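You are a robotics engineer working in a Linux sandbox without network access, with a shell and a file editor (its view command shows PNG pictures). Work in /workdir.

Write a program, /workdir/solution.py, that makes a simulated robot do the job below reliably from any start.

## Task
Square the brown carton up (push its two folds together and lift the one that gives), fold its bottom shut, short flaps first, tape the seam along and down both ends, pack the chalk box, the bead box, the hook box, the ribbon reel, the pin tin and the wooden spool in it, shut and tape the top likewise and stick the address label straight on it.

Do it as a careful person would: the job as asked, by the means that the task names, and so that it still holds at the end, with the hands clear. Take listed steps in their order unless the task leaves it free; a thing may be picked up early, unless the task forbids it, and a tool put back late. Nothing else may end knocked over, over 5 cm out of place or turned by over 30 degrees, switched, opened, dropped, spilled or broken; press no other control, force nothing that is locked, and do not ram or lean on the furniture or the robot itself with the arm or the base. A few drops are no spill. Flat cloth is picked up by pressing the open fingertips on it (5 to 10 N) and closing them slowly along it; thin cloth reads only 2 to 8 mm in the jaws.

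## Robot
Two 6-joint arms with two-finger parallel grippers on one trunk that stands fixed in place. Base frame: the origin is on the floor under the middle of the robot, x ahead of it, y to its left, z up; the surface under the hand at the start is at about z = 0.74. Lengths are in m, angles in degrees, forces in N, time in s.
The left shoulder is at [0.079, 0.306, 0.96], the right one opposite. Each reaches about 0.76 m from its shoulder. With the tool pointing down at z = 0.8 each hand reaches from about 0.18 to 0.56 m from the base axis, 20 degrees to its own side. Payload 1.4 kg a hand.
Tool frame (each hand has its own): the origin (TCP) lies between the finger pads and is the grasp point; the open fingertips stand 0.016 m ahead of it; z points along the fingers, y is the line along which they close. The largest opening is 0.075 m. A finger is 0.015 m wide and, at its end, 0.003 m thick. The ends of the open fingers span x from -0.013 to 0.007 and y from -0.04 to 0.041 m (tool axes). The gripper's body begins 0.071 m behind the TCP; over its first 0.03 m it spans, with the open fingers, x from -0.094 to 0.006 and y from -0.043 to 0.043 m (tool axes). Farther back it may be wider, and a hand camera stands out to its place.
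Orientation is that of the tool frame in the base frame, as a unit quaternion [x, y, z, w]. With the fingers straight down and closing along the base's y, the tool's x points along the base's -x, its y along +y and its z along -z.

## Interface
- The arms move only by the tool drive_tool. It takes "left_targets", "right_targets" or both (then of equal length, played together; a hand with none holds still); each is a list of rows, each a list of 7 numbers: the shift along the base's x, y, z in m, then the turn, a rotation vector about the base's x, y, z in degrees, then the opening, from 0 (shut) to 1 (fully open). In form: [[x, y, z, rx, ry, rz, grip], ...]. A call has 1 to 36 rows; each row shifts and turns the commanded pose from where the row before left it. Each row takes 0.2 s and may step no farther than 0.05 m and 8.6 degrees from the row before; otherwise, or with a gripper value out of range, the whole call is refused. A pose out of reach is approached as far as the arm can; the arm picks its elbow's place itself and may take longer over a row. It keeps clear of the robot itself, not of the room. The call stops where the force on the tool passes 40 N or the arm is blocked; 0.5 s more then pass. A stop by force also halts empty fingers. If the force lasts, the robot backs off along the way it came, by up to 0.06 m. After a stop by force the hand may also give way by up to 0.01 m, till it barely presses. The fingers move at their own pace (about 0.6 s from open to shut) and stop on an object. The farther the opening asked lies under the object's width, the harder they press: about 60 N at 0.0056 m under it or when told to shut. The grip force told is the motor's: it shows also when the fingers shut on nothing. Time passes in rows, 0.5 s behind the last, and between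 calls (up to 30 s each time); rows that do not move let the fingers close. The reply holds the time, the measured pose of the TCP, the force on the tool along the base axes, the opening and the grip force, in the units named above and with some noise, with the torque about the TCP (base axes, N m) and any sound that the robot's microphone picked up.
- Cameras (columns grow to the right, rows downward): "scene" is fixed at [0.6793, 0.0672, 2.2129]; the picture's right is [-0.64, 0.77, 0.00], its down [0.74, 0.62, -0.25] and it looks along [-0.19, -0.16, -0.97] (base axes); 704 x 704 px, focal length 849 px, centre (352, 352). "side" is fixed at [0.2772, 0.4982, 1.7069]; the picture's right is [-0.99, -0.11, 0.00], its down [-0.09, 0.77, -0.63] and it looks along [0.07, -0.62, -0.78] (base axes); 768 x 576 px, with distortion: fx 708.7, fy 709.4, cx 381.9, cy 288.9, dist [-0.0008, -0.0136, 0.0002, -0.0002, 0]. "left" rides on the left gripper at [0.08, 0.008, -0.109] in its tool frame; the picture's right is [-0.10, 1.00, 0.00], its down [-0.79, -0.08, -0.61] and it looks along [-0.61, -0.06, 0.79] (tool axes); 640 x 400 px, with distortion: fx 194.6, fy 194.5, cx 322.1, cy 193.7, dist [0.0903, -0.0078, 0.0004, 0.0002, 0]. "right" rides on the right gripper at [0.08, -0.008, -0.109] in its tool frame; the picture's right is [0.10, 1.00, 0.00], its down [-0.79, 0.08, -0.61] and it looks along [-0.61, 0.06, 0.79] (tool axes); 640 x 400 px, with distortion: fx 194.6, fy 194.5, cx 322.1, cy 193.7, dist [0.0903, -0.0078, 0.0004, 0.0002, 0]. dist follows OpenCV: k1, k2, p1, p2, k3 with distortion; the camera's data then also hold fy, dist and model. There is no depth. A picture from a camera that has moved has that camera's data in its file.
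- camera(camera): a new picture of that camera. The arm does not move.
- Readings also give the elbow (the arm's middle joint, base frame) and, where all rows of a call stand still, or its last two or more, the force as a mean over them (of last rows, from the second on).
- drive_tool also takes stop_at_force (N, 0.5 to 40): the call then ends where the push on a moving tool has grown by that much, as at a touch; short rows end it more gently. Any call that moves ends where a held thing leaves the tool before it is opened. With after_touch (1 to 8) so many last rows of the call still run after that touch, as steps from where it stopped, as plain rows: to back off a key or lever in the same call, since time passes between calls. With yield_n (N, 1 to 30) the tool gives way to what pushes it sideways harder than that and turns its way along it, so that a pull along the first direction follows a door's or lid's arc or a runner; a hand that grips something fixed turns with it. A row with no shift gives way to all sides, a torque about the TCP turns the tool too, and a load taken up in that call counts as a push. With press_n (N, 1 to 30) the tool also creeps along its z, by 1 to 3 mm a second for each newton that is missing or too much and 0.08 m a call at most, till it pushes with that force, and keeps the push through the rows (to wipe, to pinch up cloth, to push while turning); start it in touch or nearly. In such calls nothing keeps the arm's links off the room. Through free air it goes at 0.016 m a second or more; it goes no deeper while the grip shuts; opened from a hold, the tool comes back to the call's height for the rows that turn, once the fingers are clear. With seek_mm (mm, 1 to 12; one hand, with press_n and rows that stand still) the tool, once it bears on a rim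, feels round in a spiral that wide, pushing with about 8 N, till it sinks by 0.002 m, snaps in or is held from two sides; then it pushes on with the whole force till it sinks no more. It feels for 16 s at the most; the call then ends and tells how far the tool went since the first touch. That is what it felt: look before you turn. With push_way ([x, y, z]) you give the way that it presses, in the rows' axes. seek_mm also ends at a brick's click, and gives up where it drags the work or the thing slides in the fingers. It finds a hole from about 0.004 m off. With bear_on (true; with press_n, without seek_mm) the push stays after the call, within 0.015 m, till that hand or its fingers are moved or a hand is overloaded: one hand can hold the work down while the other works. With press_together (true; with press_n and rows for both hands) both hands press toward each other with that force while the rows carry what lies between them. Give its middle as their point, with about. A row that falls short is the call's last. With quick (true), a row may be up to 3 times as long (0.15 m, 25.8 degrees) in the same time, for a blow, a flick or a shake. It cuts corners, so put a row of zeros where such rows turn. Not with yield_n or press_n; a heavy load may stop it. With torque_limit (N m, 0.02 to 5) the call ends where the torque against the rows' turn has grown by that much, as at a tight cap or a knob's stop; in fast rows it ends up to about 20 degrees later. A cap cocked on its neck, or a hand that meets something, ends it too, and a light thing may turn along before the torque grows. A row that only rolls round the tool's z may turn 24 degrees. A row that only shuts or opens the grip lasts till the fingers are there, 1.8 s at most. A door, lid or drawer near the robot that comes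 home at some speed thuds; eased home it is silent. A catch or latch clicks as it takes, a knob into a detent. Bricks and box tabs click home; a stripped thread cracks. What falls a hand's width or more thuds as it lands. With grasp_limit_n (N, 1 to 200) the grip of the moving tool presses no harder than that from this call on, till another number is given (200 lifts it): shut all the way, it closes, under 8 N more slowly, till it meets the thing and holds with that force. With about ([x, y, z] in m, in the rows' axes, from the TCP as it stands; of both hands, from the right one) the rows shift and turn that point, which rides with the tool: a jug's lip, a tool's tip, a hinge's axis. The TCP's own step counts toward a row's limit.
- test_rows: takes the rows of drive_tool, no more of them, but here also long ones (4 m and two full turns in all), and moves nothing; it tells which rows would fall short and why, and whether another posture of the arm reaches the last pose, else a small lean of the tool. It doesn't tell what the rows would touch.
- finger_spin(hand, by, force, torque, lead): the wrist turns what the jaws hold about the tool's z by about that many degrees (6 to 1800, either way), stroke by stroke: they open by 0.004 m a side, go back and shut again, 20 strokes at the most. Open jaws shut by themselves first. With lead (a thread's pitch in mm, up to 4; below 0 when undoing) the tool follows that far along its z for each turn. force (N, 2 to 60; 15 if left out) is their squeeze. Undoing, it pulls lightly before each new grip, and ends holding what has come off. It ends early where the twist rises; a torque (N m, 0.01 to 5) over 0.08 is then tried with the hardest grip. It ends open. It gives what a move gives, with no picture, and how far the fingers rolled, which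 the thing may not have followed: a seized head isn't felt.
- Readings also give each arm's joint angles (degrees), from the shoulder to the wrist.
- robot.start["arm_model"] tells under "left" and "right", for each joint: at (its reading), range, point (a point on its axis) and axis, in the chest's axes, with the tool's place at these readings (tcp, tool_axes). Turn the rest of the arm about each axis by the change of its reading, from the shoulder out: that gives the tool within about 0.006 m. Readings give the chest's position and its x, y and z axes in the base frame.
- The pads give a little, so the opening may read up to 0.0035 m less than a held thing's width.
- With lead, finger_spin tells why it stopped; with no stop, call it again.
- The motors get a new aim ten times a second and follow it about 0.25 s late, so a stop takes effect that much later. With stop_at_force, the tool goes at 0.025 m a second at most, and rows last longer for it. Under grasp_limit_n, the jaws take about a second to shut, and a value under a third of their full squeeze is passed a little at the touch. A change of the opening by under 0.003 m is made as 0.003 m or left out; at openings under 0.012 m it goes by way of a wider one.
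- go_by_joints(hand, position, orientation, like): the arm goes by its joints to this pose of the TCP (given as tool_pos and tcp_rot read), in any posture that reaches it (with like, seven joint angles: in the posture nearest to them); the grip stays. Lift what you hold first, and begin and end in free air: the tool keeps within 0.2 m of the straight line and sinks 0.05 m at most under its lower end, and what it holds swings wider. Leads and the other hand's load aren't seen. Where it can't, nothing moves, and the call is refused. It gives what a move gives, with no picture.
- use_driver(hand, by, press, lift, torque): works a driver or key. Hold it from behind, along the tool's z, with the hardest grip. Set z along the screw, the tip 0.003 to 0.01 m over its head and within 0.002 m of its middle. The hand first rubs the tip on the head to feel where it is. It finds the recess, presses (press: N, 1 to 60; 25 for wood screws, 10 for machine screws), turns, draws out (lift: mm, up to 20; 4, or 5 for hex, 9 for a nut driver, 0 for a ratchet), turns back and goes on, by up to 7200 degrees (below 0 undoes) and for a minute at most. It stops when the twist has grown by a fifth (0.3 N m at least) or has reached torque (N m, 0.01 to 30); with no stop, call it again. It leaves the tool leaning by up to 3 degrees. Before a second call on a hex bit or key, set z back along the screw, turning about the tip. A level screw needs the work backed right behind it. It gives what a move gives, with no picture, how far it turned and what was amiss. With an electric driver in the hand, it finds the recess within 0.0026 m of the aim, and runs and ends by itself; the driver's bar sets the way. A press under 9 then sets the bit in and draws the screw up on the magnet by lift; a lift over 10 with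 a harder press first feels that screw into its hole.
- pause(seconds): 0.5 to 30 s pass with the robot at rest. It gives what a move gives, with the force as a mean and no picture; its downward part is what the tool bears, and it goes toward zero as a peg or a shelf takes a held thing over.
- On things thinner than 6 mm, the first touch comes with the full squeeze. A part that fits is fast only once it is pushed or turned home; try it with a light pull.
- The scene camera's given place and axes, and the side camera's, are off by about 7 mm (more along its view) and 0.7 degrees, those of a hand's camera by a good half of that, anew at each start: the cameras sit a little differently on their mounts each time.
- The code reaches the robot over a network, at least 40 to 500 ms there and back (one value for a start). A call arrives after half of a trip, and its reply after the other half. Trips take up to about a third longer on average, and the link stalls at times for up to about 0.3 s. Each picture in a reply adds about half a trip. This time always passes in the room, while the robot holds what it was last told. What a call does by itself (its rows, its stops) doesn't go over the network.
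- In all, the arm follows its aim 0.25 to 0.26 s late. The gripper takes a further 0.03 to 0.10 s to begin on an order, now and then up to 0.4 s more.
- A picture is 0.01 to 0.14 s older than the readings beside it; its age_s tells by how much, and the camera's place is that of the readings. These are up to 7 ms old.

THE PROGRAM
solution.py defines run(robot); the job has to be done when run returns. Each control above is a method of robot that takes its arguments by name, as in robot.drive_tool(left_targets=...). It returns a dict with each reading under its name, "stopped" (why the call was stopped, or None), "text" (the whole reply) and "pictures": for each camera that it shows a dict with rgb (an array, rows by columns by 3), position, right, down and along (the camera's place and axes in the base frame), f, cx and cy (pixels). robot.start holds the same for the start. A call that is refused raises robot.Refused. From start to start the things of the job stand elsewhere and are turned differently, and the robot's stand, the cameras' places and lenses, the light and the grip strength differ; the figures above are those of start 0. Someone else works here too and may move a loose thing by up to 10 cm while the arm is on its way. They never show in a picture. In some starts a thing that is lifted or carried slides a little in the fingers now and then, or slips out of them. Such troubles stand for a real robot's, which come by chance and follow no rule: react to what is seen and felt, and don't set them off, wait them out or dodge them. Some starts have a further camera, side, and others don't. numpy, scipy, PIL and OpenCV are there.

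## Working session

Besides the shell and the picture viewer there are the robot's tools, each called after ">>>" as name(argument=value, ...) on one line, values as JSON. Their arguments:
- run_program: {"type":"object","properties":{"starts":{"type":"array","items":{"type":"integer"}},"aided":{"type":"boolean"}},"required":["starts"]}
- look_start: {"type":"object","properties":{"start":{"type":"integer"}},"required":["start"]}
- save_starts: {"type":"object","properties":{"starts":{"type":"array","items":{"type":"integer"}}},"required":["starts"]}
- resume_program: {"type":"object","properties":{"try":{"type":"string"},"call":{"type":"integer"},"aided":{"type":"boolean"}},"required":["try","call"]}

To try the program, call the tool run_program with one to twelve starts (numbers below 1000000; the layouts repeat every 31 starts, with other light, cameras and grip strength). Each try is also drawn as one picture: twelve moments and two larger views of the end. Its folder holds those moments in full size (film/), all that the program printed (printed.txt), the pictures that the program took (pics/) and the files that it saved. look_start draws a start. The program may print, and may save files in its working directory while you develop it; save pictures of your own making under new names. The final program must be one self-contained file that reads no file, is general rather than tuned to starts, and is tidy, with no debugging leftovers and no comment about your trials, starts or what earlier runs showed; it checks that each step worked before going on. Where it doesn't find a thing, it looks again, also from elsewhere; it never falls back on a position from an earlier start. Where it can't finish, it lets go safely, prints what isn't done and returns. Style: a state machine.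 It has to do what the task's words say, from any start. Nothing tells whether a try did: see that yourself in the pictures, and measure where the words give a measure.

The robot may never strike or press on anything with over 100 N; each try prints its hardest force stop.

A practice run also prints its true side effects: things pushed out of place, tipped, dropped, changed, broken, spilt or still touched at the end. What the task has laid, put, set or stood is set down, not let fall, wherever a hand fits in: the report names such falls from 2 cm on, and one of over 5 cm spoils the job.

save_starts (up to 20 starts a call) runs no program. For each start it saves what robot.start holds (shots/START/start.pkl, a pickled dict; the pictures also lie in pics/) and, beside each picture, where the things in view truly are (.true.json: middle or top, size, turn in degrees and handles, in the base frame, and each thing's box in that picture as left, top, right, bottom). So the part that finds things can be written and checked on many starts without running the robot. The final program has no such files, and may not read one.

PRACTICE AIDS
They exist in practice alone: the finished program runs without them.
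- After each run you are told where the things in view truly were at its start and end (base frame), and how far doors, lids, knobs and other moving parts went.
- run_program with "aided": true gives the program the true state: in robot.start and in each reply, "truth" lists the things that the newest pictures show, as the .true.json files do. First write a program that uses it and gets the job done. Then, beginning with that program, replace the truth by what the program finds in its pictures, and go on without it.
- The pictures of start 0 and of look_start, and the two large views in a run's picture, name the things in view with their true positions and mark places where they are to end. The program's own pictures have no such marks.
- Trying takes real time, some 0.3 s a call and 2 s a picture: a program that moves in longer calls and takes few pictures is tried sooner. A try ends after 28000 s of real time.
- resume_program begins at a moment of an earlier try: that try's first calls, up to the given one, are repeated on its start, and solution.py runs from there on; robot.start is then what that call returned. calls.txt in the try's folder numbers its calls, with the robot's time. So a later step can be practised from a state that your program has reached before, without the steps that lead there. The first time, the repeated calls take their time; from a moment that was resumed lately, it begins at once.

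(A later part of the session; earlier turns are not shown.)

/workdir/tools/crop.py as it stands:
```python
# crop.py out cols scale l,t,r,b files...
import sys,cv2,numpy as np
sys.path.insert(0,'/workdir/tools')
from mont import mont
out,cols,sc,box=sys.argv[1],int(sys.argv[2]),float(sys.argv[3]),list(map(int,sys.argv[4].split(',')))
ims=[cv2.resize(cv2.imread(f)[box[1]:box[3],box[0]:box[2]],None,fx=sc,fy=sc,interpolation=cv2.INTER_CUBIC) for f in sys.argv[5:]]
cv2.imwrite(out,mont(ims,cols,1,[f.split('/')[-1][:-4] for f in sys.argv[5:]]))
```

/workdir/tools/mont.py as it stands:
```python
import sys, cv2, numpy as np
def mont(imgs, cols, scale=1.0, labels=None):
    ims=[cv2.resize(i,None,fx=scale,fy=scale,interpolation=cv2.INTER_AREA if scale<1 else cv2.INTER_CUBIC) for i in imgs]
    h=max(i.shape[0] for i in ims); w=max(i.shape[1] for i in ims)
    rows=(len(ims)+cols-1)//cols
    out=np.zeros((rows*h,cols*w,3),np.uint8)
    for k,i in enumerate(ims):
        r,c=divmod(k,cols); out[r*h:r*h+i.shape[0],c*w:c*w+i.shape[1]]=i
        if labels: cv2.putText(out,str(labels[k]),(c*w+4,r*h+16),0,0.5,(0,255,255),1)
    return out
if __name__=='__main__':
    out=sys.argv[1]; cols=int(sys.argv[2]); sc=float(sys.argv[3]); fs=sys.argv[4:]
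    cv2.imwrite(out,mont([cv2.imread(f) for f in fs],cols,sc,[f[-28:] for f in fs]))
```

```bash
cd /workdir && for r in 044 046 047 048 049 054 064 068 069 070 071; do echo "=== $r"; cat runs/${r}_*/solution.py; done; cat tools/ortho.py tools/dry.py tools/lc.sh
```

```text
=== 044
import sys; sys.path.insert(0,'/workdir/src')
from dev import *
def run(robot):
    a=Arms(robot); eye=Eye(robot); h='right'; a.opening[h]=0
    yaw=-76; c=vec(0.338,-0.115,0)+0.0767*rz(yaw)@vec(0,1,0)
    B=Box(c,yaw,90,0.179); table=[standing((0.4,0.25),0,(0.5,0.5,0.08)),WALL16]
    solid=[standing(B.c,B.yaw,(0.235,0.16,0.255))]
    z=a.cmd[h][:3,2]
    a.shift(h,0.008*UP); a.grip(h,0.05); a.shift(h,-0.025*z+0.015*UP);  a.line(h,frame(a.cmd[h][:3,3]+0.05*UP,axes(aim(14,60),aim(104,0))),0.01); eye.state('right')
    t=eye.t.get('C',dict(yaw=yaw,centre=(0.338,-0.115,0))); yaw=t['yaw']; c=vec(*t['centre'])+0.0767*rz(yaw)@vec(0,1,0); B=Box(c,yaw,90,0.179)
    def R(az,p): return axes(aim(az,p),aim(az+90,0))
    AZ={'left':yaw,'right':90}; K={'left':'L','right':'R'}
    def at(h,x,z,p):
        hg,n,_,_=B.hinge(K[h]); return tipped(hg+x*n+z*UP,R(AZ[h],p))
    def go(h,*pts,step=0.006):
        path=[a.cmd[h]]
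        for p in pts: path+=between(path[-1],at(h,*p),step)
        a.run({h:path[1:]})
    def st(tag,h):
        hg,n,_,_=B.hinge(K[h]); d=apply(a.pose(h),TIP)-hg; F=a.force(h)
        print(tag,'tip',round(1000*d@n),round(1000*d[2]),'F',round(F@n,1),F[2],end=' '); k=eye.state(h)
        if abs(k.get('C left wall',{}).get('now',90)-90)>25: raise Trouble('skew')
    a.travel('left',at('left',-0.03,-0.012,35),solid+table,0.07); go('left',(-0.003,-0.012,35))
    a.travel(h,at(h,-0.02,0.065,45),solid+table,0); st('ready',h)
    go(h,(0.035,0.06,45),(0.055,0.04,48)); st('b',h)
    go(h,(0.065,0.015,50),(0.058,-0.005,52)); st('90',h)
    go(h,(0.03,0.07,48)); st('up',h)
    go(h,(0.05,0.03,50),(0.055,-0.01,55),(0.045,-0.025,58)); st('115',h)
    go(h,(0.045,0.05,55)); st('up',h)
    go(h,(0.05,-0.01,55),(0.04,-0.045,62)); st('135',h)
    go(h,(0.04,0.05,55)); st('up',h)
    eye.state('side')
=== 046
import sys; sys.path.insert(0,'/workdir/src')
from dev import *
def run(robot):
    a=Arms(robot); eye=Eye(robot); D=(0.345,-0.152,-74)
    B=boxof(eye,D)
    a.shift('right',0.05*UP-0.03*aim(90,0))
    bend(a,B,'L',50,dict(R=65)); eye.state('right'); B=boxof(eye,D)
    AZ={'left':B.yaw,'right':60}; K={'left':'L','right':'R'}
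    def at(h,x,z,p):
        hg,n,_,_=B.hinge(K[h]); return tipped(hg+x*n+z*UP,RZ(AZ[h],p))
    def go(h,*pts,step=0.006):
        path=[a.cmd[h]]
        for p in pts: path+=between(path[-1],at(h,*p),step)
        a.run({h:path[1:]})
    def st(tag,h):
        print(tag,np.round(a.force(h),1),end=' '); k=eye.state(h)
    a.travel('right',at('right',-0.035,-0.012,45),solid(B),0); go('right',(-0.003,-0.012,45))
    h='left'; a.grip(h,0); go(h,(-0.03,0.0,35),(-0.02,0.062,38),step=0.015)
    go(h,(0.035,0.06,38),(0.055,0.04,42),(0.065,0.015,46),(0.055,-0.017,50)); st('112',h)
    go(h,(0.03,0.07,42),(-0.06,0.07,40),step=0.015); st('up',h)
    go('right',(-0.04,-0.012,45)); B=boxof(eye,D)
    th=[-15,15,45,75,95]; rho=0.06
    bl=[B.blocks(dict(L=max(t,60),R=max(t,60),N=max(t,0),F=max(t,0))) for t in th]
    RL=choose('left',[B.on('N',t,rho,-0.05) for t in th],bl,0,azs=range(-100,-30,15),pitches=(35,42,50),rolls=(-30,0,30))
    def pl(t): return tipped(B.on('N',t,rho,-0.05),RL)
    oth=[balls_at('left',pl(t),0) for t in th]
    RR=choose('right',[B.on('F',t,rho,-0.04) for t in th],bl,0,oth,azs=range(30,121,15),pitches=(35,42,50,60),rolls=(-30,0,30))
    def P(t): return {'left':pl(t),'right':tipped(B.on('F',t,rho,-0.04),RR)}
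    for h in ('right','left'):
        T=P(-22)[h]; a.travel(h,T,solid(B),0); a.settle(h,T)
    at=-22
    for to in (15,35,60,85,100):
        ts=np.linspace(at,to,abs(to-at)//5+1)[1:]; at=to
        a.run({h:[P(t)[h] for t in ts] for h in HANDS}); print(np.round(a.force('right'),1),end=' '); st(to,'left')
    eye.state('side')
=== 047
import sys; sys.path.insert(0,'/workdir/src')
from dev import *
def run(robot):
    a=Arms(robot); eye=Eye(robot); D=(0.356,-0.156,-71)
    B=boxof(eye,D); h='right'
    a.shift('left',vec(-0.05,0.1,0))
    hg,n,t,_=B.hinge('R'); Rm=RZ(B.yaw+90,78)
    def at(x,z,w): return frame(hg+(x-w/2-0.002)*n+z*UP-0.025*B.f-Rm@TIP,Rm)
    def go(*pts,w=0.075,step=0.006):
        path=[a.cmd[h]]
        for p in pts: path+=between(path[-1],at(*p,w),step)
        a.run({h:path[1:]},{h:w})
    def st(tag): print(tag,np.round(a.force(h),1),a.width(h),end=' '); eye.state(h)
    a.travel(h,at(0.05,0.06,0.075),B.blocks(dict(L=59,R=67))+TABLE16,0.075); a.settle(h,at(0.05,0.06,0.075)); st('ready')
    go((0.052,0.0)); st(0)
    go((0.052,-0.02)); st(-20)
    go((0.052,-0.035),w=0.058); st(-35)
    go((0.038,-0.042),w=0.042); st(-42)
    a.grip(h,0.042,grasp_limit_n=12)
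    go((0.02,-0.042),w=0.024); st('24')
    go((0.01,-0.042),w=0.014); st('14')
    go((0.04,-0.03),w=0.055); go((0.05,0.0),(0.05,0.06)); st('up')
=== 048
import sys; sys.path.insert(0,'/workdir/src')
from dev import *
def run(robot):
    a=Arms(robot); eye=Eye(robot); D=(0.351,-0.173,-64)
    B=boxof(eye,D)
    squeeze(a,B,'L',0.034,dict(L=59,R=106)); eye.state('right'); B=boxof(eye,D)
    a.travel('right',frame(vec(0.36,-0.40,1.0),RZ(40,60)),B.blocks(dict(L=90,R=106))+TABLE16)
    def rep(): print(np.round(a.force('left'),1),end=' '); eye.state('left')
    sidebend(a,B,'F',80,dict(L=90,R=106),report=rep); eye.state('left'); B=boxof(eye,D)
    sidebend(a,B,'N',80,dict(L=90,R=106,F=42),report=rep); eye.state('left','side')
=== 049
import sys; sys.path.insert(0,'/workdir/src')
from dev import *
def run(robot):
    a=Arms(robot); eye=Eye(robot); D=(0.4,-0.168,-59)
    B=boxof(eye,D)
    def rep(): print(np.round(a.force('left'),1),end=' '); eye.state('left')
    sidebend(a,B,'N',90,dict(L=90,R=92,F=28,N=38),report=rep); eye.state('left'); B=boxof(eye,D)
    sidebend(a,B,'F',90,dict(L=90,R=92,F=28,N=43),report=rep); eye.state('left'); B=boxof(eye,D)
    h='right'
    G=lying((0.396,-0.5587),14); T=G@gun_grasp(20,0,0.05)
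    a.travel(h,shifted(T,-0.08*T[:3,2]),solid(B),0.06)
    a.line(h,T); a.settle(h,T); a.grip(h,0,grasp_limit_n=200)
    a.shift(h,0.035*UP,0.01)
    G2=lying((0.37,-0.49),55); T2=G2@gun_grasp(20,0,0.05)
    a.line(h,shifted(T2,0.035*UP))
    a.line(h,shifted(T2,0.005*UP),0.005)
    a.grip(h,0.06); a.shift(h,-0.09*T2[:3,2]); eye.state('right')
    G3=lying(*gun_truth(eye.t['red tape gun'])) if 'red tape gun' in eye.t else G2; T=G3@gun_grasp(25,1,0.04)
    a.travel(h,shifted(T,-0.09*T[:3,2]),[standing(G3[:3,3],0,(0.5,0.5,0.05))]+solid(B))
    a.line(h,T); a.settle(h,T); a.grip(h,0)
    a.shift(h,0.08*UP,0.01); eye.state('right','scene')
=== 054
import sys; sys.path.insert(0,'/workdir/src')
from dev import *
def run(robot):
    a=Arms(robot); eye=Eye(robot); D=(0.408,-0.196,-57); h='right'; a.opening[h]=0
    B=boxof(eye,D); l='left'; top=B.c+UP*B.H
    Ls=[]
    for sg in (1,-1):
        R=axes(aim(B.yaw,10),sg*UP); L=frame(top-0.07*B.e+0.085*UP-R@vec(-0.044,-sg*0.043,-0.075),R)
        Ls.append((min(comfort(l,shifted(L,-d*UP),0,TABLE16,a.balls(h)) for d in (0,0.1)),sg,L))
    print([x[:2] for x in Ls],file=sys.stderr); L=max(Ls)[2]
    a.travel(l,L,B.blocks(dict(L=90,R=90,F=42,N=36))+TABLE16,0.01); a.settle(l,L); eye.state(l,'side')
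    a.shift(l,-0.04*UP,0.006); brief(a,l); eye.state(l)
    a.shift(l,-0.03*UP,0.006); brief(a,l); eye.state(l)
    for i in range(5):
        a.shift(l,-0.012*UP,0.006); brief(a,l)
        if a.force(l)[2]>18: break
    eye.state(l,'side','scene')
=== 064
import sys; sys.path.insert(0,'/workdir/src')
from dev import *
def run(robot):
    a=Arms(robot); eye=Eye(robot); D=(0.422,-0.226,-56); h='right'; a.opening[h]=0; l='left'
    B=boxof(eye,D); g=Gun(a,B,eye); a.cmd[h]=lastcmd('058',h); a.load[h]=gun_load(g.G); a.cmd[l]=a.pose(l)
    P=dict(pic=None,y=0.003); g.off=vec(0,-0.012,0)
    g.go(-0.19,0.06,70,0,0,rounds=1,**P); g.go(0.02,0.06,70,0,0,rounds=1,**P)
    L=tipped(g.top-0.085*B.e+0.105*B.f-0.025*UP,RZ(B.yaw-42,20))
    a.travel(l,L,[standing(B.c,B.yaw,(0.227,0.157,B.H))],0); a.settle(l,L); a.shift(l,-0.05*B.f,0.008)
    for i in range(4):
        eye.state('scene'); B=boxof(eye,(0.42,-0.245,-44))
        if B.yaw>-46: break
        a.shift(l,-0.008*B.f,0.004)
    a.shift(l,0.03*B.f); a.shift(l,0.07*UP); g=Gun(a,B,eye); g.off=vec(0,-0.012,0)
    p=g.top-0.075*B.e+0.058*B.f; L=tipped(p,RZ(B.yaw-48,18)@rz(-30))
    a.line(l,shifted(L,0.045*UP)); a.settle(l,shifted(L,0.045*UP)); a.line(l,shifted(L,0.012*UP))
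    a.line(l,loaded(l,shifted(L,0.012*UP),[(-15*UP,p)]),0.008); brief(a,l); eye.state('scene')
    g.go(-0.04,0.05,60,0,0,**P); g.go(-0.04,0.022,60,0,-6,**P);g.go(-0.09,0.022,52,-1,-6,**P)
    P=dict(pic=None,y=0.003,rounds=1,free=(0,0,0))
    for x in (-0.12,-0.13,-0.14,-0.15,-0.16,-0.17,-0.18):
        g.go(x,0.02,45,-1,-4,**P); d,b=g.where()
        if d[2]<0.008 or d[0]<-0.146: break
    g.go(-0.15,-0.005,40,0,-1,**P); eye.state('left')
    g.go(-0.14,-0.005,40,3,0,**P); eye.state('left')
    g.go(-0.14,-0.03,40,3,-1,**P)
    g.go(-0.14,-0.055,40,3,-1,**P); eye.state('left')
    for b in (44,48,52,56,60,64): g.go(-0.14,-0.055,b,3,0,**P)
    eye.state('left'); g.go(-0.16,-0.05,60,0,0,**P); g.go(-0.18,0.04,65,0,0,**P); eye.state('scene','left','side')
=== 068
import sys; sys.path.insert(0,'/workdir/src')
from dev import *
def run(robot):
    a=Arms(robot); eye=Eye(robot); D=(0.403,-0.254,-45); h='right'; a.opening[h]=0; l='left'; a.opening[l]=0
    B=boxof(eye,D); g=Gun(a,B,eye); a.cmd[h]=lastcmd('064',h,22); a.load[h]=gun_load(g.G); a.cmd[l]=lastcmd('064',l,13)
    g.off=vec(-0.003,-0.008,0)
    P=dict(pic=None,y=-0.002,rounds=1,free=(0,0,0))
    g.go(-0.15,-0.003,38,0,-1,**P); g.go(-0.15,-0.018,38,0,-1,**P); g.go(-0.14,-0.018,38,1,-1,**P); g.go(-0.14,-0.018,38,5.5,-1,**P)
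    for z in (-0.026,-0.034,-0.042,-0.05,-0.058,-0.066,-0.074): g.go(-0.14,z,38,5.5,-1,**P)
    for b in (45,50,55,60,65):
        g.go(-0.137,-0.074,b,1.5,-1,**P)
        if 'snap' in a.last['text']: break
    g.go(-0.16,-0.055,b,0,0,**P); g.go(-0.17,0.04,65,0,0,**P); eye.state('scene','left','side')
=== 069
import sys; sys.path.insert(0,'/workdir/src')
from dev import *
def run(robot):
    a=Arms(robot); eye=Eye(robot); D=(0.403,-0.254,-45); h='right'; a.opening[h]=0; l='left'; a.opening[l]=0
    B=boxof(eye,D); g=Gun(a,B,eye); a.cmd[h]=lastcmd('068',h); a.load[h]=gun_load(g.G); a.cmd[l]=lastcmd('064',l,13)
    g.off=vec(-0.003,-0.008,0)
    P=dict(pic=None,y=-0.002,rounds=1,free=(0,0,0))
    g.go(-0.155,-0.07,56,0,-1,step=0.012,**P)
    for z in (-0.08,-0.087,-0.094,-0.101,-0.108,-0.115,-0.125):
        g.go(-0.146,z,56,0.5,-1,**P)
        if 'snap' in a.last['text']: break
    g.go(-0.17,-0.07,60,0,0,step=0.012,**P); g.go(-0.17,0.05,65,0,0,step=0.015,**P); g.go(0,0.07,70,0,0,step=0.02,**P)
    box=[standing(B.c,B.yaw,(0.227,0.157,B.H))]+TABLE16
    a.line(l,shifted(a.pose(l),0.05*UP),0.01); eye.pic('left'); a.park(l,box)
    T=lying((0.36,-0.49),60)@g.G
    a.travel(h,shifted(T,0.21*UP),box)
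    T=lying((0.33,-0.5),40)@g.G
    a.line(h,shifted(T,0.21*UP)); a.line(h,shifted(T,0.03*UP)); a.line(h,shifted(T,0.002*UP),0.005); a.grip(h,0.05); a.load[h]=None; a.shift(h,0.1*UP)
    eye.state('scene')
    p0=B.c-0.09*B.e-0.078*B.f+0.12*UP; c0=B.c+0.113*B.e; R0=RZ(30,55)
    a.travel(h,tipped(p0-0.03*B.f,R0),box,0); a.line(h,tipped(p0,R0),0.008)
    a.run({h:[tipped(c0+rz(-t)@(p0-c0),R0) for t in np.arange(0,35,2.0)]}); a.shift(h,vec(-0.04,-0.02,0)); a.park(h,[standing((0.52,-0.17),-80,(0.23,0.16,0.18))]); eye.state('scene')
    B=boxof(eye,(0.44,-0.18,-80)); box=[standing(B.c,B.yaw,(0.227,0.157,B.H)),standing((0.45,-0.45),40,(0.35,0.15,0.06))]+TABLE16
    pv=B.c+0.097*UP-0.05*B.f; sweep=[Block(frame(pv,rz(B.yaw)),(0.1135,0.17,0.17))]+[standing((0.4,0.24),0,(0.5,0.5,0.04)),WALL16]
    R={}; p={}
    for k in HANDS:
        p[k]=pv-SIDE[k]*0.1135*B.e
        R[k]=choose(k,[p[k],p[k]+0.07*UP],[sweep]*2,0,azs=range(-180,180,15),pitches=(15,30,45,55),ok=lambda R:SIDE[k]*R[:,2]@B.e>0.55)
    for k in HANDS:
        T=tipped(p[k]-SIDE[k]*0.03*B.e,R[k]); a.travel(k,T,box,0); a.settle(k,T); eye.pic(k)
    def at(d,F): return {k:loaded(k,tipped(p[k]+d,R[k]),[(SIDE[k]*F*B.e,p[k]+d)]) for k in HANDS}
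    def go(d,F,n=8):
        T=at(d,F); a.run({k:[blend(a.cmd[k],T[k],(i+1)/n) for i in range(n)] for k in HANDS})
    go(0*UP,0); go(0*UP,7); [brief(a,k) for k in HANDS]; eye.state('scene')
    for z in (0.03,0.06,0.08): go(z*UP,7); eye.state('scene')
    for z in (0.06,0.04,0.03): go(z*UP,7); eye.state('scene')
    go(0.03*UP,0); eye.state('scene')
=== 070
import sys; sys.path.insert(0,'/workdir/src')
from dev import *
def run(robot):
    a=Arms(robot); eye=Eye(robot); h='right'; a.opening[h]=0; l='left'; a.opening[l]=0
    e=aim(-74,0); f=np.cross(UP,e); c=vec(0.522,-0.153,0.897)
    a.run({k:between(a.cmd[k],shifted(a.cmd[k],-SIDE[k]*0.035*e+0.02*UP)) for k in HANDS})
    box=[standing(c-0.037*f,-74,(0.227,0.18,0.157)),standing((0.45,-0.45),40,(0.35,0.15,0.06)),standing((0.4,0.24),0,(0.5,0.5,0.035)),standing((0.62,0.14),0,(0.13,0.12,0.08)),standing((0.54,0.31),0,(0.04,0.04,0.23)),WALL16]
    a.park(h,box)
    d=aim(4,0); p=vec(0.594,0.14,0.815)-0.057*d
    R=max((axes(aim(4,15),s*UP) for s in (1,-1)),key=lambda R:comfort(l,frame(p,R),0.03,box[2:3]+box[4:])); print(np.round(R,2))
    T=frame(p+0.008*UP+0.002*d,R)
    a.travel(l,shifted(T,-0.04*d),box,0.035); a.settle(l,shifted(T,-0.04*d)); eye.pic(l)
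    a.line(l,T,0.008); a.settle(l,T); eye.pic(l); a.grip(l,0,grasp_limit_n=30); eye.pic(l); brief(a,l)
    for dd in (-0.02*d+0.005*UP,-0.03*d+0.015*UP,-0.03*d+0.04*UP,0.08*UP):
        print(a.play({l:between(a.cmd[l],shifted(a.cmd[l],dd),0.006)}),heard(a)); brief(a,l); eye.pic(l); print(eye.new.get('address label'))
    eye.pic('side')
=== 071
import sys; sys.path.insert(0,'/workdir/src')
from dev import *
def run(robot):
    a=Arms(robot); eye=Eye(robot); h='right'; a.opening[h]=0; l='left'; a.opening[l]=0
    e=aim(-74,0); f=np.cross(UP,e); c=vec(0.522,-0.153,0.897)
    box=[standing(c-0.037*f,-74,(0.227,0.18,0.157)),standing((0.45,-0.45),40,(0.35,0.15,0.06)),standing((0.4,0.24),0,(0.5,0.5,0.035)),standing((0.62,0.14),0,(0.13,0.12,0.08)),standing((0.54,0.31),0,(0.04,0.04,0.23)),WALL16]
    d=aim(4,0); a.cmd[l]=lastcmd('070',l,-5)
    def rep(cam=l):
        eye.pic(cam); t=eye.new.get('address label',{}); print(np.round(a.pose(l)[:3,3],3),a.force(l),a.width(l),[t.get(k) for k in ('centre','yaw','tilt','foot_top_z')],eye.new.get('label feeder',{}).get('centre'),heard(a))
    def mv(dd,k=l,step=0.005):
        s=a.play({k:between(a.cmd[k],shifted(a.cmd[k],dd),step)})
        if s: print(s)
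    for dd in (0.015*UP+0.003*d,0.015*UP+0.003*d,0.015*UP+0.003*d,0.015*UP+0.003*d,0.02*UP,0.12*UP): mv(dd); rep()
    T=frame(c-0.085*e+0.10*UP,axes(aim(-74,12),UP)); a.line(l,T); a.settle(l,T); rep()
    R=RZ(35,55); P=tipped(c+0.0*e+0.06*UP,R)
    a.travel(h,shifted(P,0.06*e),box,0); a.settle(h,shifted(P,0.06*e)); rep(h)
    for z in (0.04,0.02,0.015,0.01): mv(-z*UP); rep(h)
    a.line(h,P); mv(-0.065*UP,h); brief(a,h); rep(h)
    a.grip(l,0.012); rep(h); mv(-0.04*e); rep(h); mv(-0.04*e+0.03*UP); rep(h)
    mv(0.04*UP,h); rep(h); eye.pic('scene')
import pickle, numpy as np, cv2, sys, json
sys.path.insert(0,'/workdir/tools')
from mont import mont
def project(pic,P):
    P=np.asarray(P,float); d=P-np.asarray(pic['position'])
    z=d@np.asarray(pic['along']); x=d@np.asarray(pic['right'])/z; y=d@np.asarray(pic['down'])/z
    if 'dist' in pic:
        k1,k2,p1,p2,k3=pic['dist']; r2=x*x+y*y; f=1+k1*r2+k2*r2*r2+k3*r2**3
        x,y=x*f+2*p1*x*y+p2*(r2+2*x*x), y*f+p1*(r2+2*y*y)+2*p2*x*y
        bad=(r2>6)|(z<=0.005); x=np.where(bad,1e3,x)
    return np.stack([pic['cx']+pic['f']*x,pic['cy']+pic.get('fy',pic['f'])*y],-1)
def ortho(pic,z=0.74,x=(0.1,1.0),y=(-0.85,0.5),res=0.002):
    xs=np.arange(x[1],x[0],-res); ys=np.arange(y[1],y[0],-res)
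    X,Y=np.meshgrid(xs,ys,indexing='ij')
    uv=project(pic,np.stack([X,Y,np.full_like(X,z)],-1)).astype(np.float32)
    return cv2.remap(pic['rgb'],uv[...,0]-0.5,uv[...,1]-0.5,cv2.INTER_CUBIC)
def loadpic(path):
    p=json.load(open(path.replace('.png','.json'))); p['rgb']=cv2.imread(path)[...,::-1].copy()
    for k in ('position','right','down','along'): p[k]=np.array(p[k])
    return p
if __name__=='__main__':
    ims=[];lab=[]
    for s in map(int,sys.argv[2:]):
        st=pickle.load(open(f'shots/{s}/start.pkl','rb'))
        o=ortho(st['pictures']['scene'],res=0.0025)[...,::-1].copy()
        for yy in (0.306,-0.306,0):
            cv2.circle(o,(int((0.5-yy)/0.0025),int((1.0-0.1)/0.0025)-3),4,(0,255,0),-1)
        for xx in (0.3,0.5,0.7): cv2.line(o,(0,int((1-xx)/0.0025)),(12,int((1-xx)/0.0025)),(0,255,0),1)
        ims.append(o); lab.append(s)
    cv2.imwrite(sys.argv[1],mont(ims,3,1,lab))
# dry.py RUN [n-th reply from the end]: runs solution.py on an ideal fake robot starting from the poses in RUN/log.txt
import sys,re,os,runpy,json,glob
sys.path.insert(0,'/workdir/src')
from kin import *
from body import *
txt=open(glob.glob('/workdir/runs/%s*/log.txt'%sys.argv[1])[0]).read()
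k=-int(sys.argv[2]) if len(sys.argv)>2 else -1
def get(key): return json.loads(re.findall(r'^%s: (.*)$'%key,txt,re.M)[k])
class Fake:
    class Refused(Exception): pass
    def __init__(s):
        s.T={h:frame(get(h+'_tool_pos'),Rot.from_quat(get(h+'_tcp_rot')).as_matrix()) for h in HANDS}
        s.w={h:get(h+'_grip_width') for h in HANDS}; s.n=0; s.t=0; s.start=s.reply()
    def reply(s):
        r={'stopped':None,'text':'','time_s':s.t,'pictures':{}}
        for h in HANDS:
            q=ik(h,s.T[h]); g=-SIDE[h]
            r.update({h+'_tool_pos':list(s.T[h][:3,3]),h+'_tcp_rot':list(Rot.from_matrix(s.T[h][:3,:3]).as_quat()),h+'_grip_width':round(s.w[h],4),h+'_force':[0,0,0],h+'_torque':[0,0,0],h+'_grasp_force':0,
                h+'_joint angles':[g*q[0],q[1],0,q[2],q[3],90-g*q[4],g*q[5]]})
        return r
    def pause(s,seconds): return s.reply()
    def camera(s,camera): return {'pictures':{camera:None},'truth':[]}
    def drive_tool(s,**kw):
        s.n+=1; worst=99; n=max(len(kw.get(h+'_targets',[])) for h in HANDS); s.t+=0.2*n+0.7
        if 'stop_at_force' in kw: n=(n+1)//2
        for i in range(n):
            for h in HANDS:
                if h+'_targets' not in kw: continue
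                r=kw[h+'_targets'][i]
                assert np.linalg.norm(r[:3])<=0.05 and np.linalg.norm(r[3:6])<=8.6,('row too long',r)
                s.T[h]=frame(s.T[h][:3,3]+r[:3],Rot.from_rotvec(np.radians(r[3:6])).as_matrix()@s.T[h][:3,:3]); s.w[h]=r[6]*0.075
                m=margin(h,s.T[h]); assert m>0,('margin',s.n,h,m,ik(h,s.T[h]))
            b={h:arm_balls(h,ik(h,s.T[h]),hand_balls(s.w[h])) for h in HANDS}
            worst=min(worst,*[margin(h,s.T[h]) for h in HANDS],1000*arms_gap(*b.values()),*[1000*self_gap(x) for x in b.values()])
        if worst<8: print('DRY: call',s.n,'tight',round(worst),file=sys.stderr)
        r=s.reply()
        if 'stop_at_force' in kw: r['stopped']='touch'
        return r
os.chdir('/workdir/v'); sys.stdout=open('/dev/null','w')
f=Fake(); runpy.run_path('/workdir/solution.py')['run'](f); print('DRY ok',f.n,'calls',round(f.t),'s',file=sys.stderr)
#!/bin/bash
# cropped montage of the last run's pictures: lc.sh cols scale box [grep pattern] [tail n]
cd /workdir; o=${O:-v/a.png}; rm -f $o; d=${D:-$(ls -d runs/* | sort -V | tail -1)}; echo $d
python3 tools/crop.py $o $1 $2 $3 $(ls $d/pics/*.png | sort -V | grep -v /000_ | grep -E "${4:-.}" | tail -${5:-100})
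```

View /workdir/start0/pics/000_scene.png

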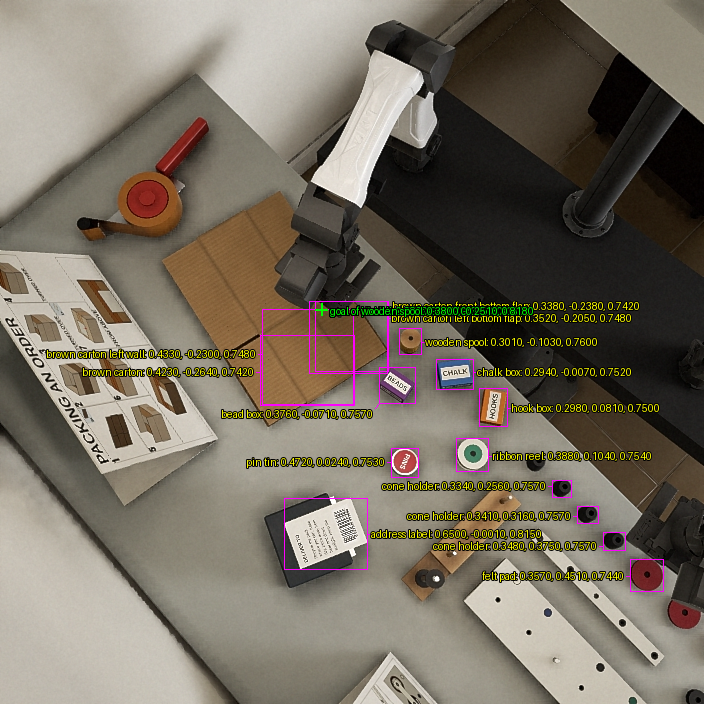

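```bash
cd /workdir && cat tools/mont.py tools/crop.py v/lay.py && python3 - <<'E'
import pickle,sys,cv2,numpy as np
sys.path.insert(0,'tools')
from mont import mont
ims=[];lab=[]
for s in range(31):
    st=pickle.load(open(f'shots/{s}/start.pkl','rb')); p=st['pictures']['scene']
    ims.append(cv2.resize(p['rgb'][...,::-1],(330,330),interpolation=cv2.INTER_AREA)); lab.append(s)
    print(s,p['rgb'].shape,np.round(p['position'],2),round(p['f']),'side' in st['pictures'] and np.round(st['pictures']['side']['position'],2),[k for k in p if k not in('rgb','position','right','down','along','f','cx','cy')])
cv2.imwrite('v/a.png',mont(ims[:30],6,1,lab))
E
```

```text
import sys, cv2, numpy as np
def mont(imgs, cols, scale=1.0, labels=None):
    ims=[cv2.resize(i,None,fx=scale,fy=scale,interpolation=cv2.INTER_AREA if scale<1 else cv2.INTER_CUBIC) for i in imgs]
    h=max(i.shape[0] for i in ims); w=max(i.shape[1] for i in ims)
    rows=(len(ims)+cols-1)//cols
    out=np.zeros((rows*h,cols*w,3),np.uint8)
    for k,i in enumerate(ims):
        r,c=divmod(k,cols); out[r*h:r*h+i.shape[0],c*w:c*w+i.shape[1]]=i
        if labels: cv2.putText(out,str(labels[k]),(c*w+4,r*h+16),0,0.5,(0,255,255),1)
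    return out
if __name__=='__main__':
    out=sys.argv[1]; cols=int(sys.argv[2]); sc=float(sys.argv[3]); fs=sys.argv[4:]
    cv2.imwrite(out,mont([cv2.imread(f) for f in fs],cols,sc,[f[-28:] for f in fs]))
# crop.py out cols scale l,t,r,b files...
import sys,cv2,numpy as np
sys.path.insert(0,'/workdir/tools')
from mont import mont
out,cols,sc,box=sys.argv[1],int(sys.argv[2]),float(sys.argv[3]),list(map(int,sys.argv[4].split(',')))
ims=[cv2.resize(cv2.imread(f)[box[1]:box[3],box[0]:box[2]],None,fx=sc,fy=sc,interpolation=cv2.INTER_CUBIC) for f in sys.argv[5:]]
cv2.imwrite(out,mont(ims,cols,1,[f.split('/')[-1][:-4] for f in sys.argv[5:]]))
import json,glob,sys,pickle
sys.path.insert(0,'/workdir/src')
from kin import *
def things(s):
    T={}
    for f in glob.glob(f'/workdir/shots/{s}/pics/*.true.json'):
        for x in json.load(open(f))['things']: T[x['name']]=x
    if 'brown carton' not in T and 'brown carton inside' in T:
        i=T['brown carton inside']; T['brown carton']=dict(centre=[round(float(x),3) for x in vec(*i['top'])+0.044*rz(i['yaw'])@vec(0,1,0)],yaw=i['yaw'])
    return T
if __name__=='__main__':
  for s in range(31):
    T=things(s)
    if 'brown carton' not in T: print(s,list(T)); continue
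    C=T['brown carton']; c=vec(*C['centre']); R=rz(C['yaw'])
    it=[T[n]['centre'][:2] for n in ('chalk box','bead box','hook box','ribbon reel','pin tin','wooden spool') if n in T]
    L=T.get('address label')
    print(s,C['centre'][:2],int(C['yaw']),'room',int(T['spool rod']['yaw']) if 'spool rod' in T else '?','lab',L and (L['centre'][:2],int(L['yaw'])),' '.join('%d,%d'%(x*100,y*100) for x,y in sorted(it,key=lambda p:p[1])))
0 (704, 704, 3) [0.68 0.07 2.21] 849 [0.28 0.5  1.71] ['age_s']
1 (704, 704, 3) [0.56 0.24 1.9 ] 704 [0.04 0.73 1.96] ['age_s']
2 (704, 704, 3) [ 0.38 -0.33  1.8 ] 582 [0.82 0.52 1.54] ['age_s']
3 (704, 704, 3) [0.66 0.13 1.77] 734 [-0.13  1.23  1.82] ['age_s']
4 (704, 704, 3) [0.12 0.23 1.87] 788 [0.81 0.66 1.57] ['age_s']
5 (704, 704, 3) [ 0.58 -0.09  1.84] 632 [-0.09 -0.57  1.5 ] ['age_s']
6 (704, 704, 3) [0.57 0.1  1.8 ] 538 [ 0.11 -0.21  2.12] ['age_s']
7 (704, 704, 3) [0.32 0.12 1.75] 729 [ 0.74 -0.42  1.6 ] ['age_s']
8 (704, 704, 3) [ 0.73 -0.07  1.85] 674 [0.15 0.5  1.63] ['age_s']
9 (704, 704, 3) [0.72 0.05 1.83] 702 [ 0.33 -0.59  1.63] ['age_s']
10 (704, 704, 3) [ 0.47 -0.02  1.87] 595 [-0.47  0.7   1.57] ['age_s']
11 (704, 704, 3) [ 0.26 -0.08  1.82] 828 [0.08 0.53 1.67] ['age_s']
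12 (704, 704, 3) [0.62 0.02 1.83] 563 [-0.82  2.07  2.32] ['age_s']
13 (704, 704, 3) [ 0.21 -0.27  1.69] 630 [0.73 0.47 1.54] ['age_s']
14 (704, 704, 3) [0.17 0.28 2.15] 960 [0.34 0.74 1.53] ['age_s']
15 (704, 704, 3) [0.02 0.23 2.16] 967 [0.58 0.49 1.67] ['age_s']
16 (704, 704, 3) [0.6  0.11 2.16] 858 [-0.35  1.22  1.73] ['age_s']
17 (704, 704, 3) [0.3  0.18 1.83] 850 [0.83 0.72 1.94] ['age_s']
18 (704, 704, 3) [-0.06 -0.23  2.09] 967 [0.77 0.59 1.39] ['age_s']
19 (704, 704, 3) [ 0.27 -0.2   1.78] 698 [0.6  0.66 1.36] ['age_s']
20 (704, 704, 3) [ 0.62 -0.21  1.78] 726 [-0.09  0.75  2.22] ['age_s']
21 (704, 704, 3) [ 0.69 -0.24  1.82] 668 [0.11 0.49 1.61] ['age_s']
22 (704, 704, 3) [-0.01  0.09  1.78] 965 [0.65 0.57 1.58] ['age_s']
23 (704, 704, 3) [ 0.53 -0.07  1.85] 650 [0.11 0.69 1.98] ['age_s']
24 (704, 704, 3) [0.77 0.02 1.77] 559 [ 0.26 -0.38  1.77] ['age_s']
25 (704, 704, 3) [0.34 0.2  1.73] 697 [0.2  0.68 1.34] ['age_s']
26 (704, 704, 3) [ 0.63 -0.08  2.11] 966 [0.21 0.58 1.44] ['age_s']
27 (704, 704, 3) [0.16 0.06 1.9 ] 718 [0.48 0.56 1.68] ['age_s']
28 (704, 704, 3) [0.27 0.14 1.84] 534 [0.74 0.74 1.9 ] ['age_s']
29 (704, 704, 3) [ 0.65 -0.02  1.89] 662 [0.23 0.56 1.7 ] ['age_s']
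30 (704, 704, 3) [0.18 0.31 1.78] 626 [0.56 0.75 1.42] ['age_s']
```

View /workdir/v/a.png

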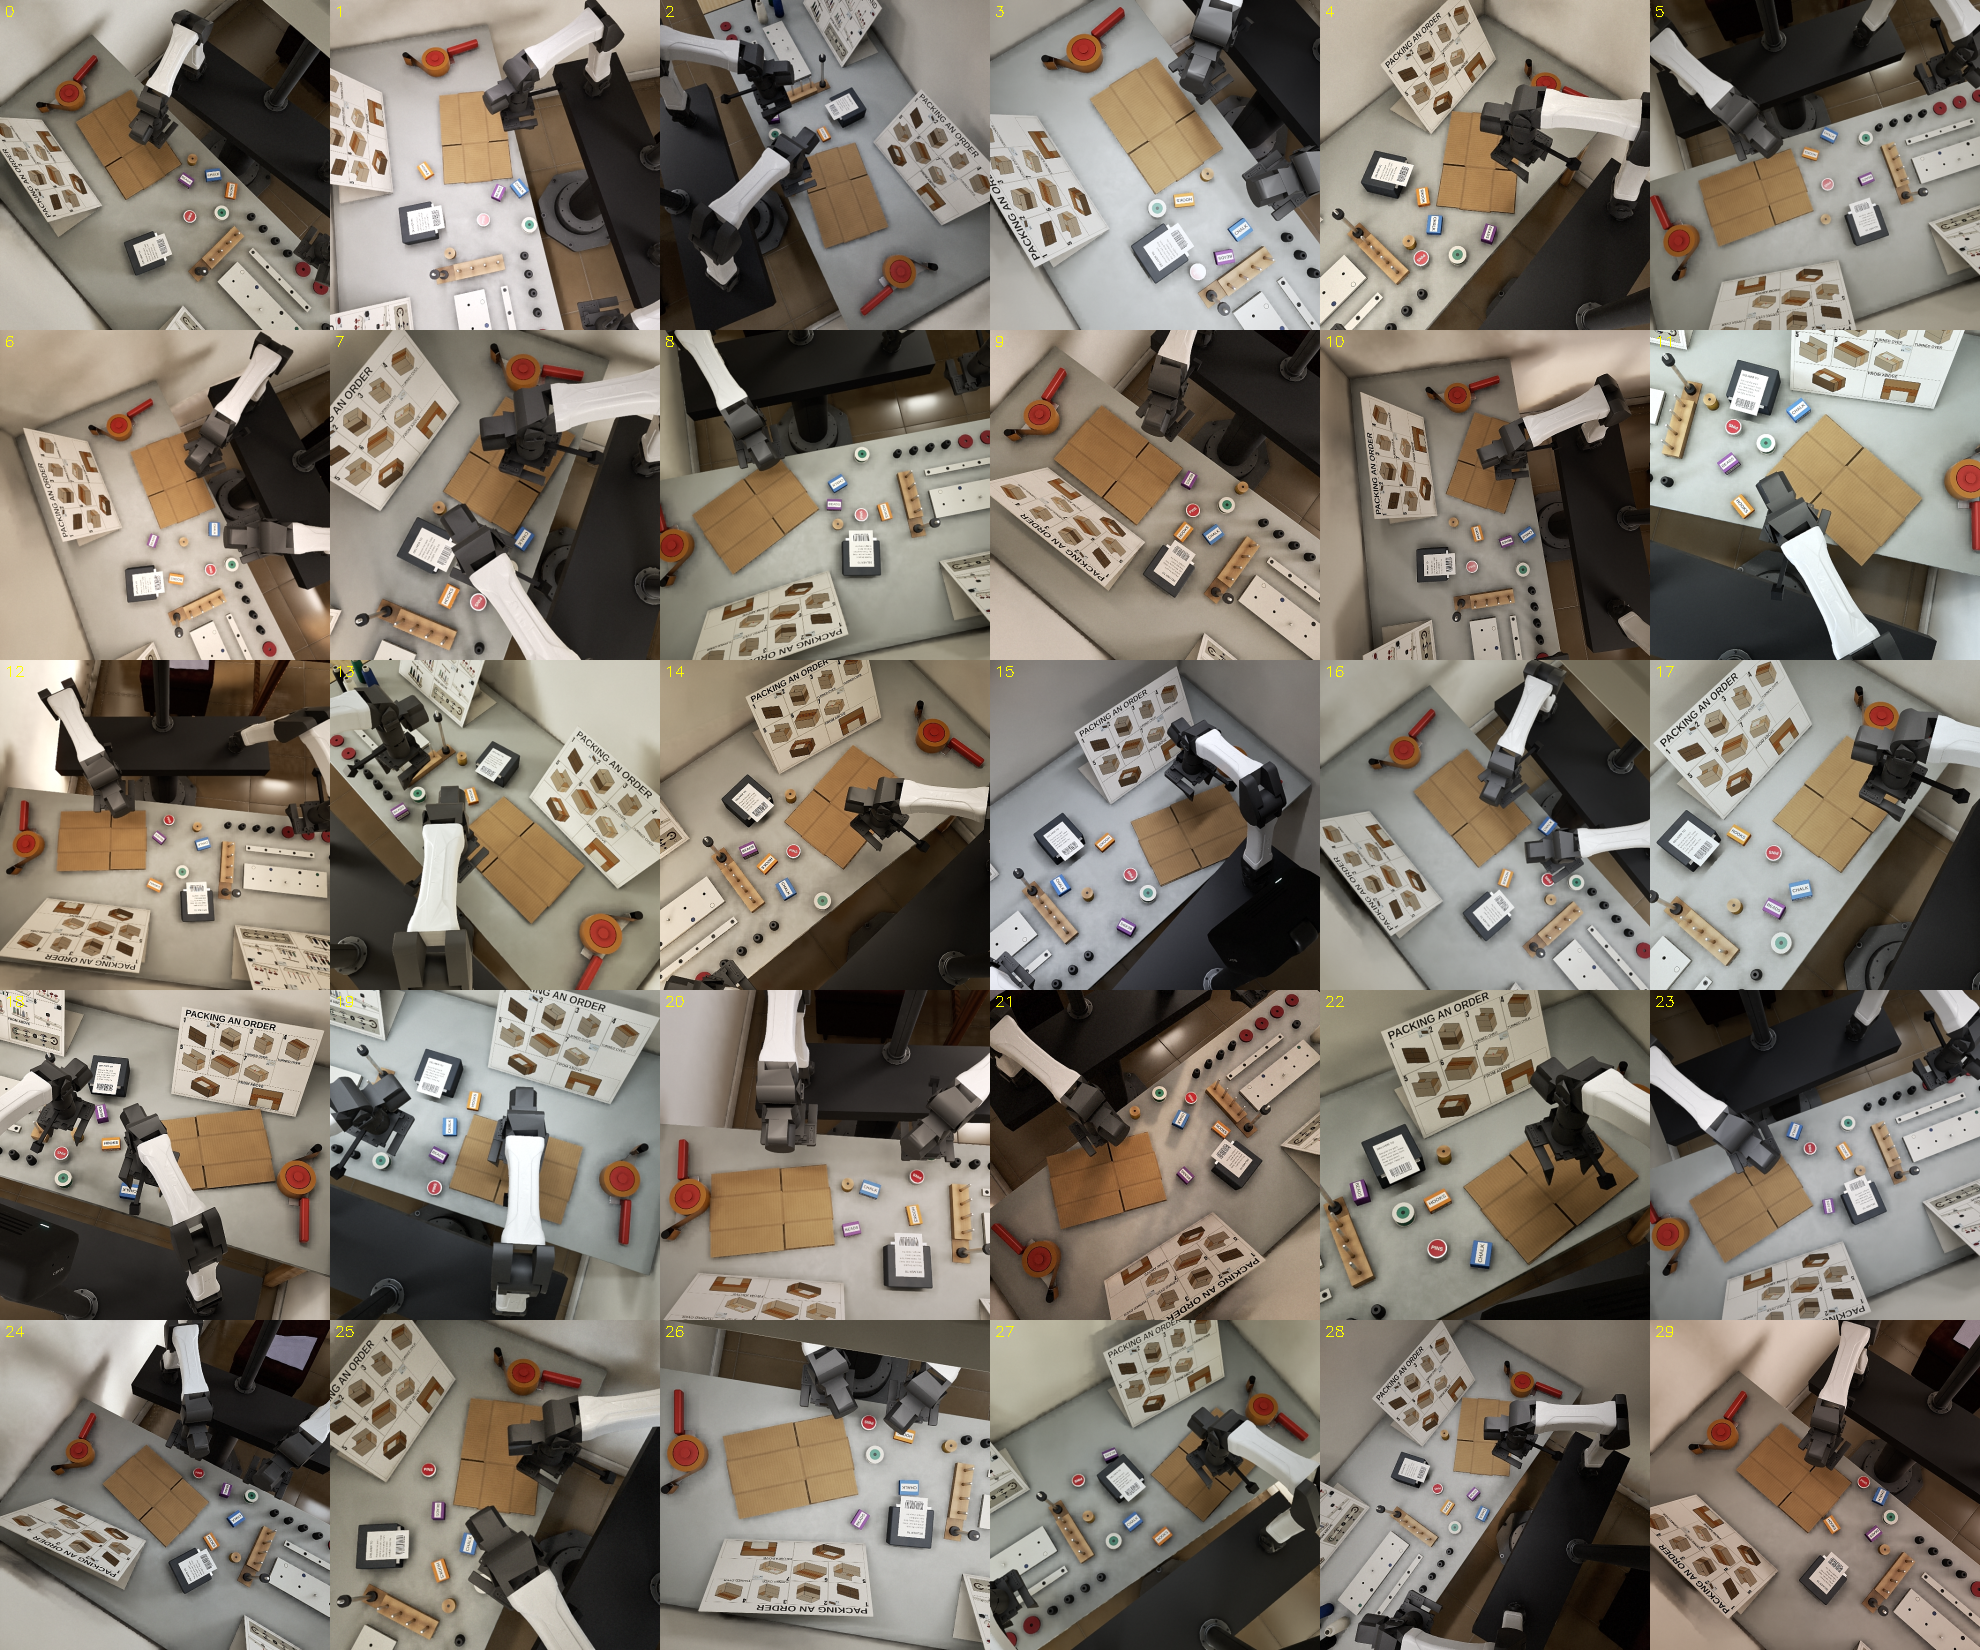

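```bash
cd /workdir && ls runs/048_start16/pics runs/054_start16/pics | head -60; cat runs/048_start16/pics/$(ls runs/048_start16/pics | grep left.json | tail -1); python3 - <<'E'
import pickle,sys,cv2,numpy as np,glob
sys.path.insert(0,'tools')
from mont import mont
ims=[];lab=[]
for s,h in ((0,'right'),(3,'right'),(21,'right')):
    st=pickle.load(open(f'shots/{s}/start.pkl','rb')); p=st['pictures'][h]
    ims.append(p['rgb'][...,::-1]); lab.append(s); print({k:v for k,v in p.items() if k!='rgb'})
fs=sorted(glob.glob('runs/048_start16/pics/*_left.png')+glob.glob('runs/048_start16/pics/*_right.png'))
for f in fs[1:7]: ims.append(cv2.imread(f)); lab.append(f[-14:])
cv2.imwrite('v/a.png',mont(ims,3,1,lab))
E
```

```text
runs/048_start16/pics:
205_right.json
205_right.png
215_right.json
215_right.png
221_left.json
221_left.png
224_left.json
224_left.png
228_left.json
228_left.png
233_left.json
233_left.png
236_left.json
236_left.png
240_left.json
240_left.png
241_side.json
241_side.png

runs/054_start16/pics:
292_left.json
292_left.png
293_side.json
293_side.png
295_left.json
295_left.png
297_left.json
297_left.png
303_left.json
303_left.png
304_side.json
304_side.png
305_scene.json
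305_scene.png
{"position": [0.2674, 0.0776, 0.935], "right": [0.717, 0.3472, -0.6045], "down": [0.3639, 0.5532, 0.7494], "along": [0.5946, -0.7573, 0.2703], "f": 194.6, "cx": 322.1, "cy": 193.7, "fy": 194.5, "dist": [0.0903, -0.0078, 0.0004, 0.0002, 0], "model": "radial", "age_s": 0.045}{'position': array([ 0.2346, -0.2484,  1.0648]), 'right': array([-0.1022,  0.9947,  0.0045]), 'down': array([0.7851, 0.0779, 0.6145]), 'along': array([ 0.6109,  0.0663, -0.7889]), 'f': 194.6, 'cx': 322.1, 'cy': 193.7, 'fy': 194.5, 'dist': array([ 0.0903, -0.0078,  0.0004,  0.0002,  0.    ]), 'model': 'radial', 'age_s': 0.087}
{'position': array([ 0.2362, -0.1195,  1.0649]), 'right': array([-0.1025,  0.9948, -0.0032]), 'down': array([0.7827, 0.0826, 0.6169]), 'along': array([ 0.6139,  0.0607, -0.787 ]), 'f': 194.6, 'cx': 322.1, 'cy': 193.7, 'fy': 194.5, 'dist': array([ 0.0903, -0.0078,  0.0004,  0.0002,  0.    ]), 'model': 'radial', 'age_s': 0.04}
{'position': array([ 0.2862, -0.2157,  1.0652]), 'right': array([-0.0999,  0.995 ,  0.0077]), 'down': array([0.7847, 0.074 , 0.6154]), 'along': array([ 0.6117,  0.0675, -0.7882]), 'f': 194.6, 'cx': 322.1, 'cy': 193.7, 'fy': 194.5, 'dist': array([ 0.0903, -0.0078,  0.0004,  0.0002,  0.    ]), 'model': 'radial', 'age_s': 0.027}
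```

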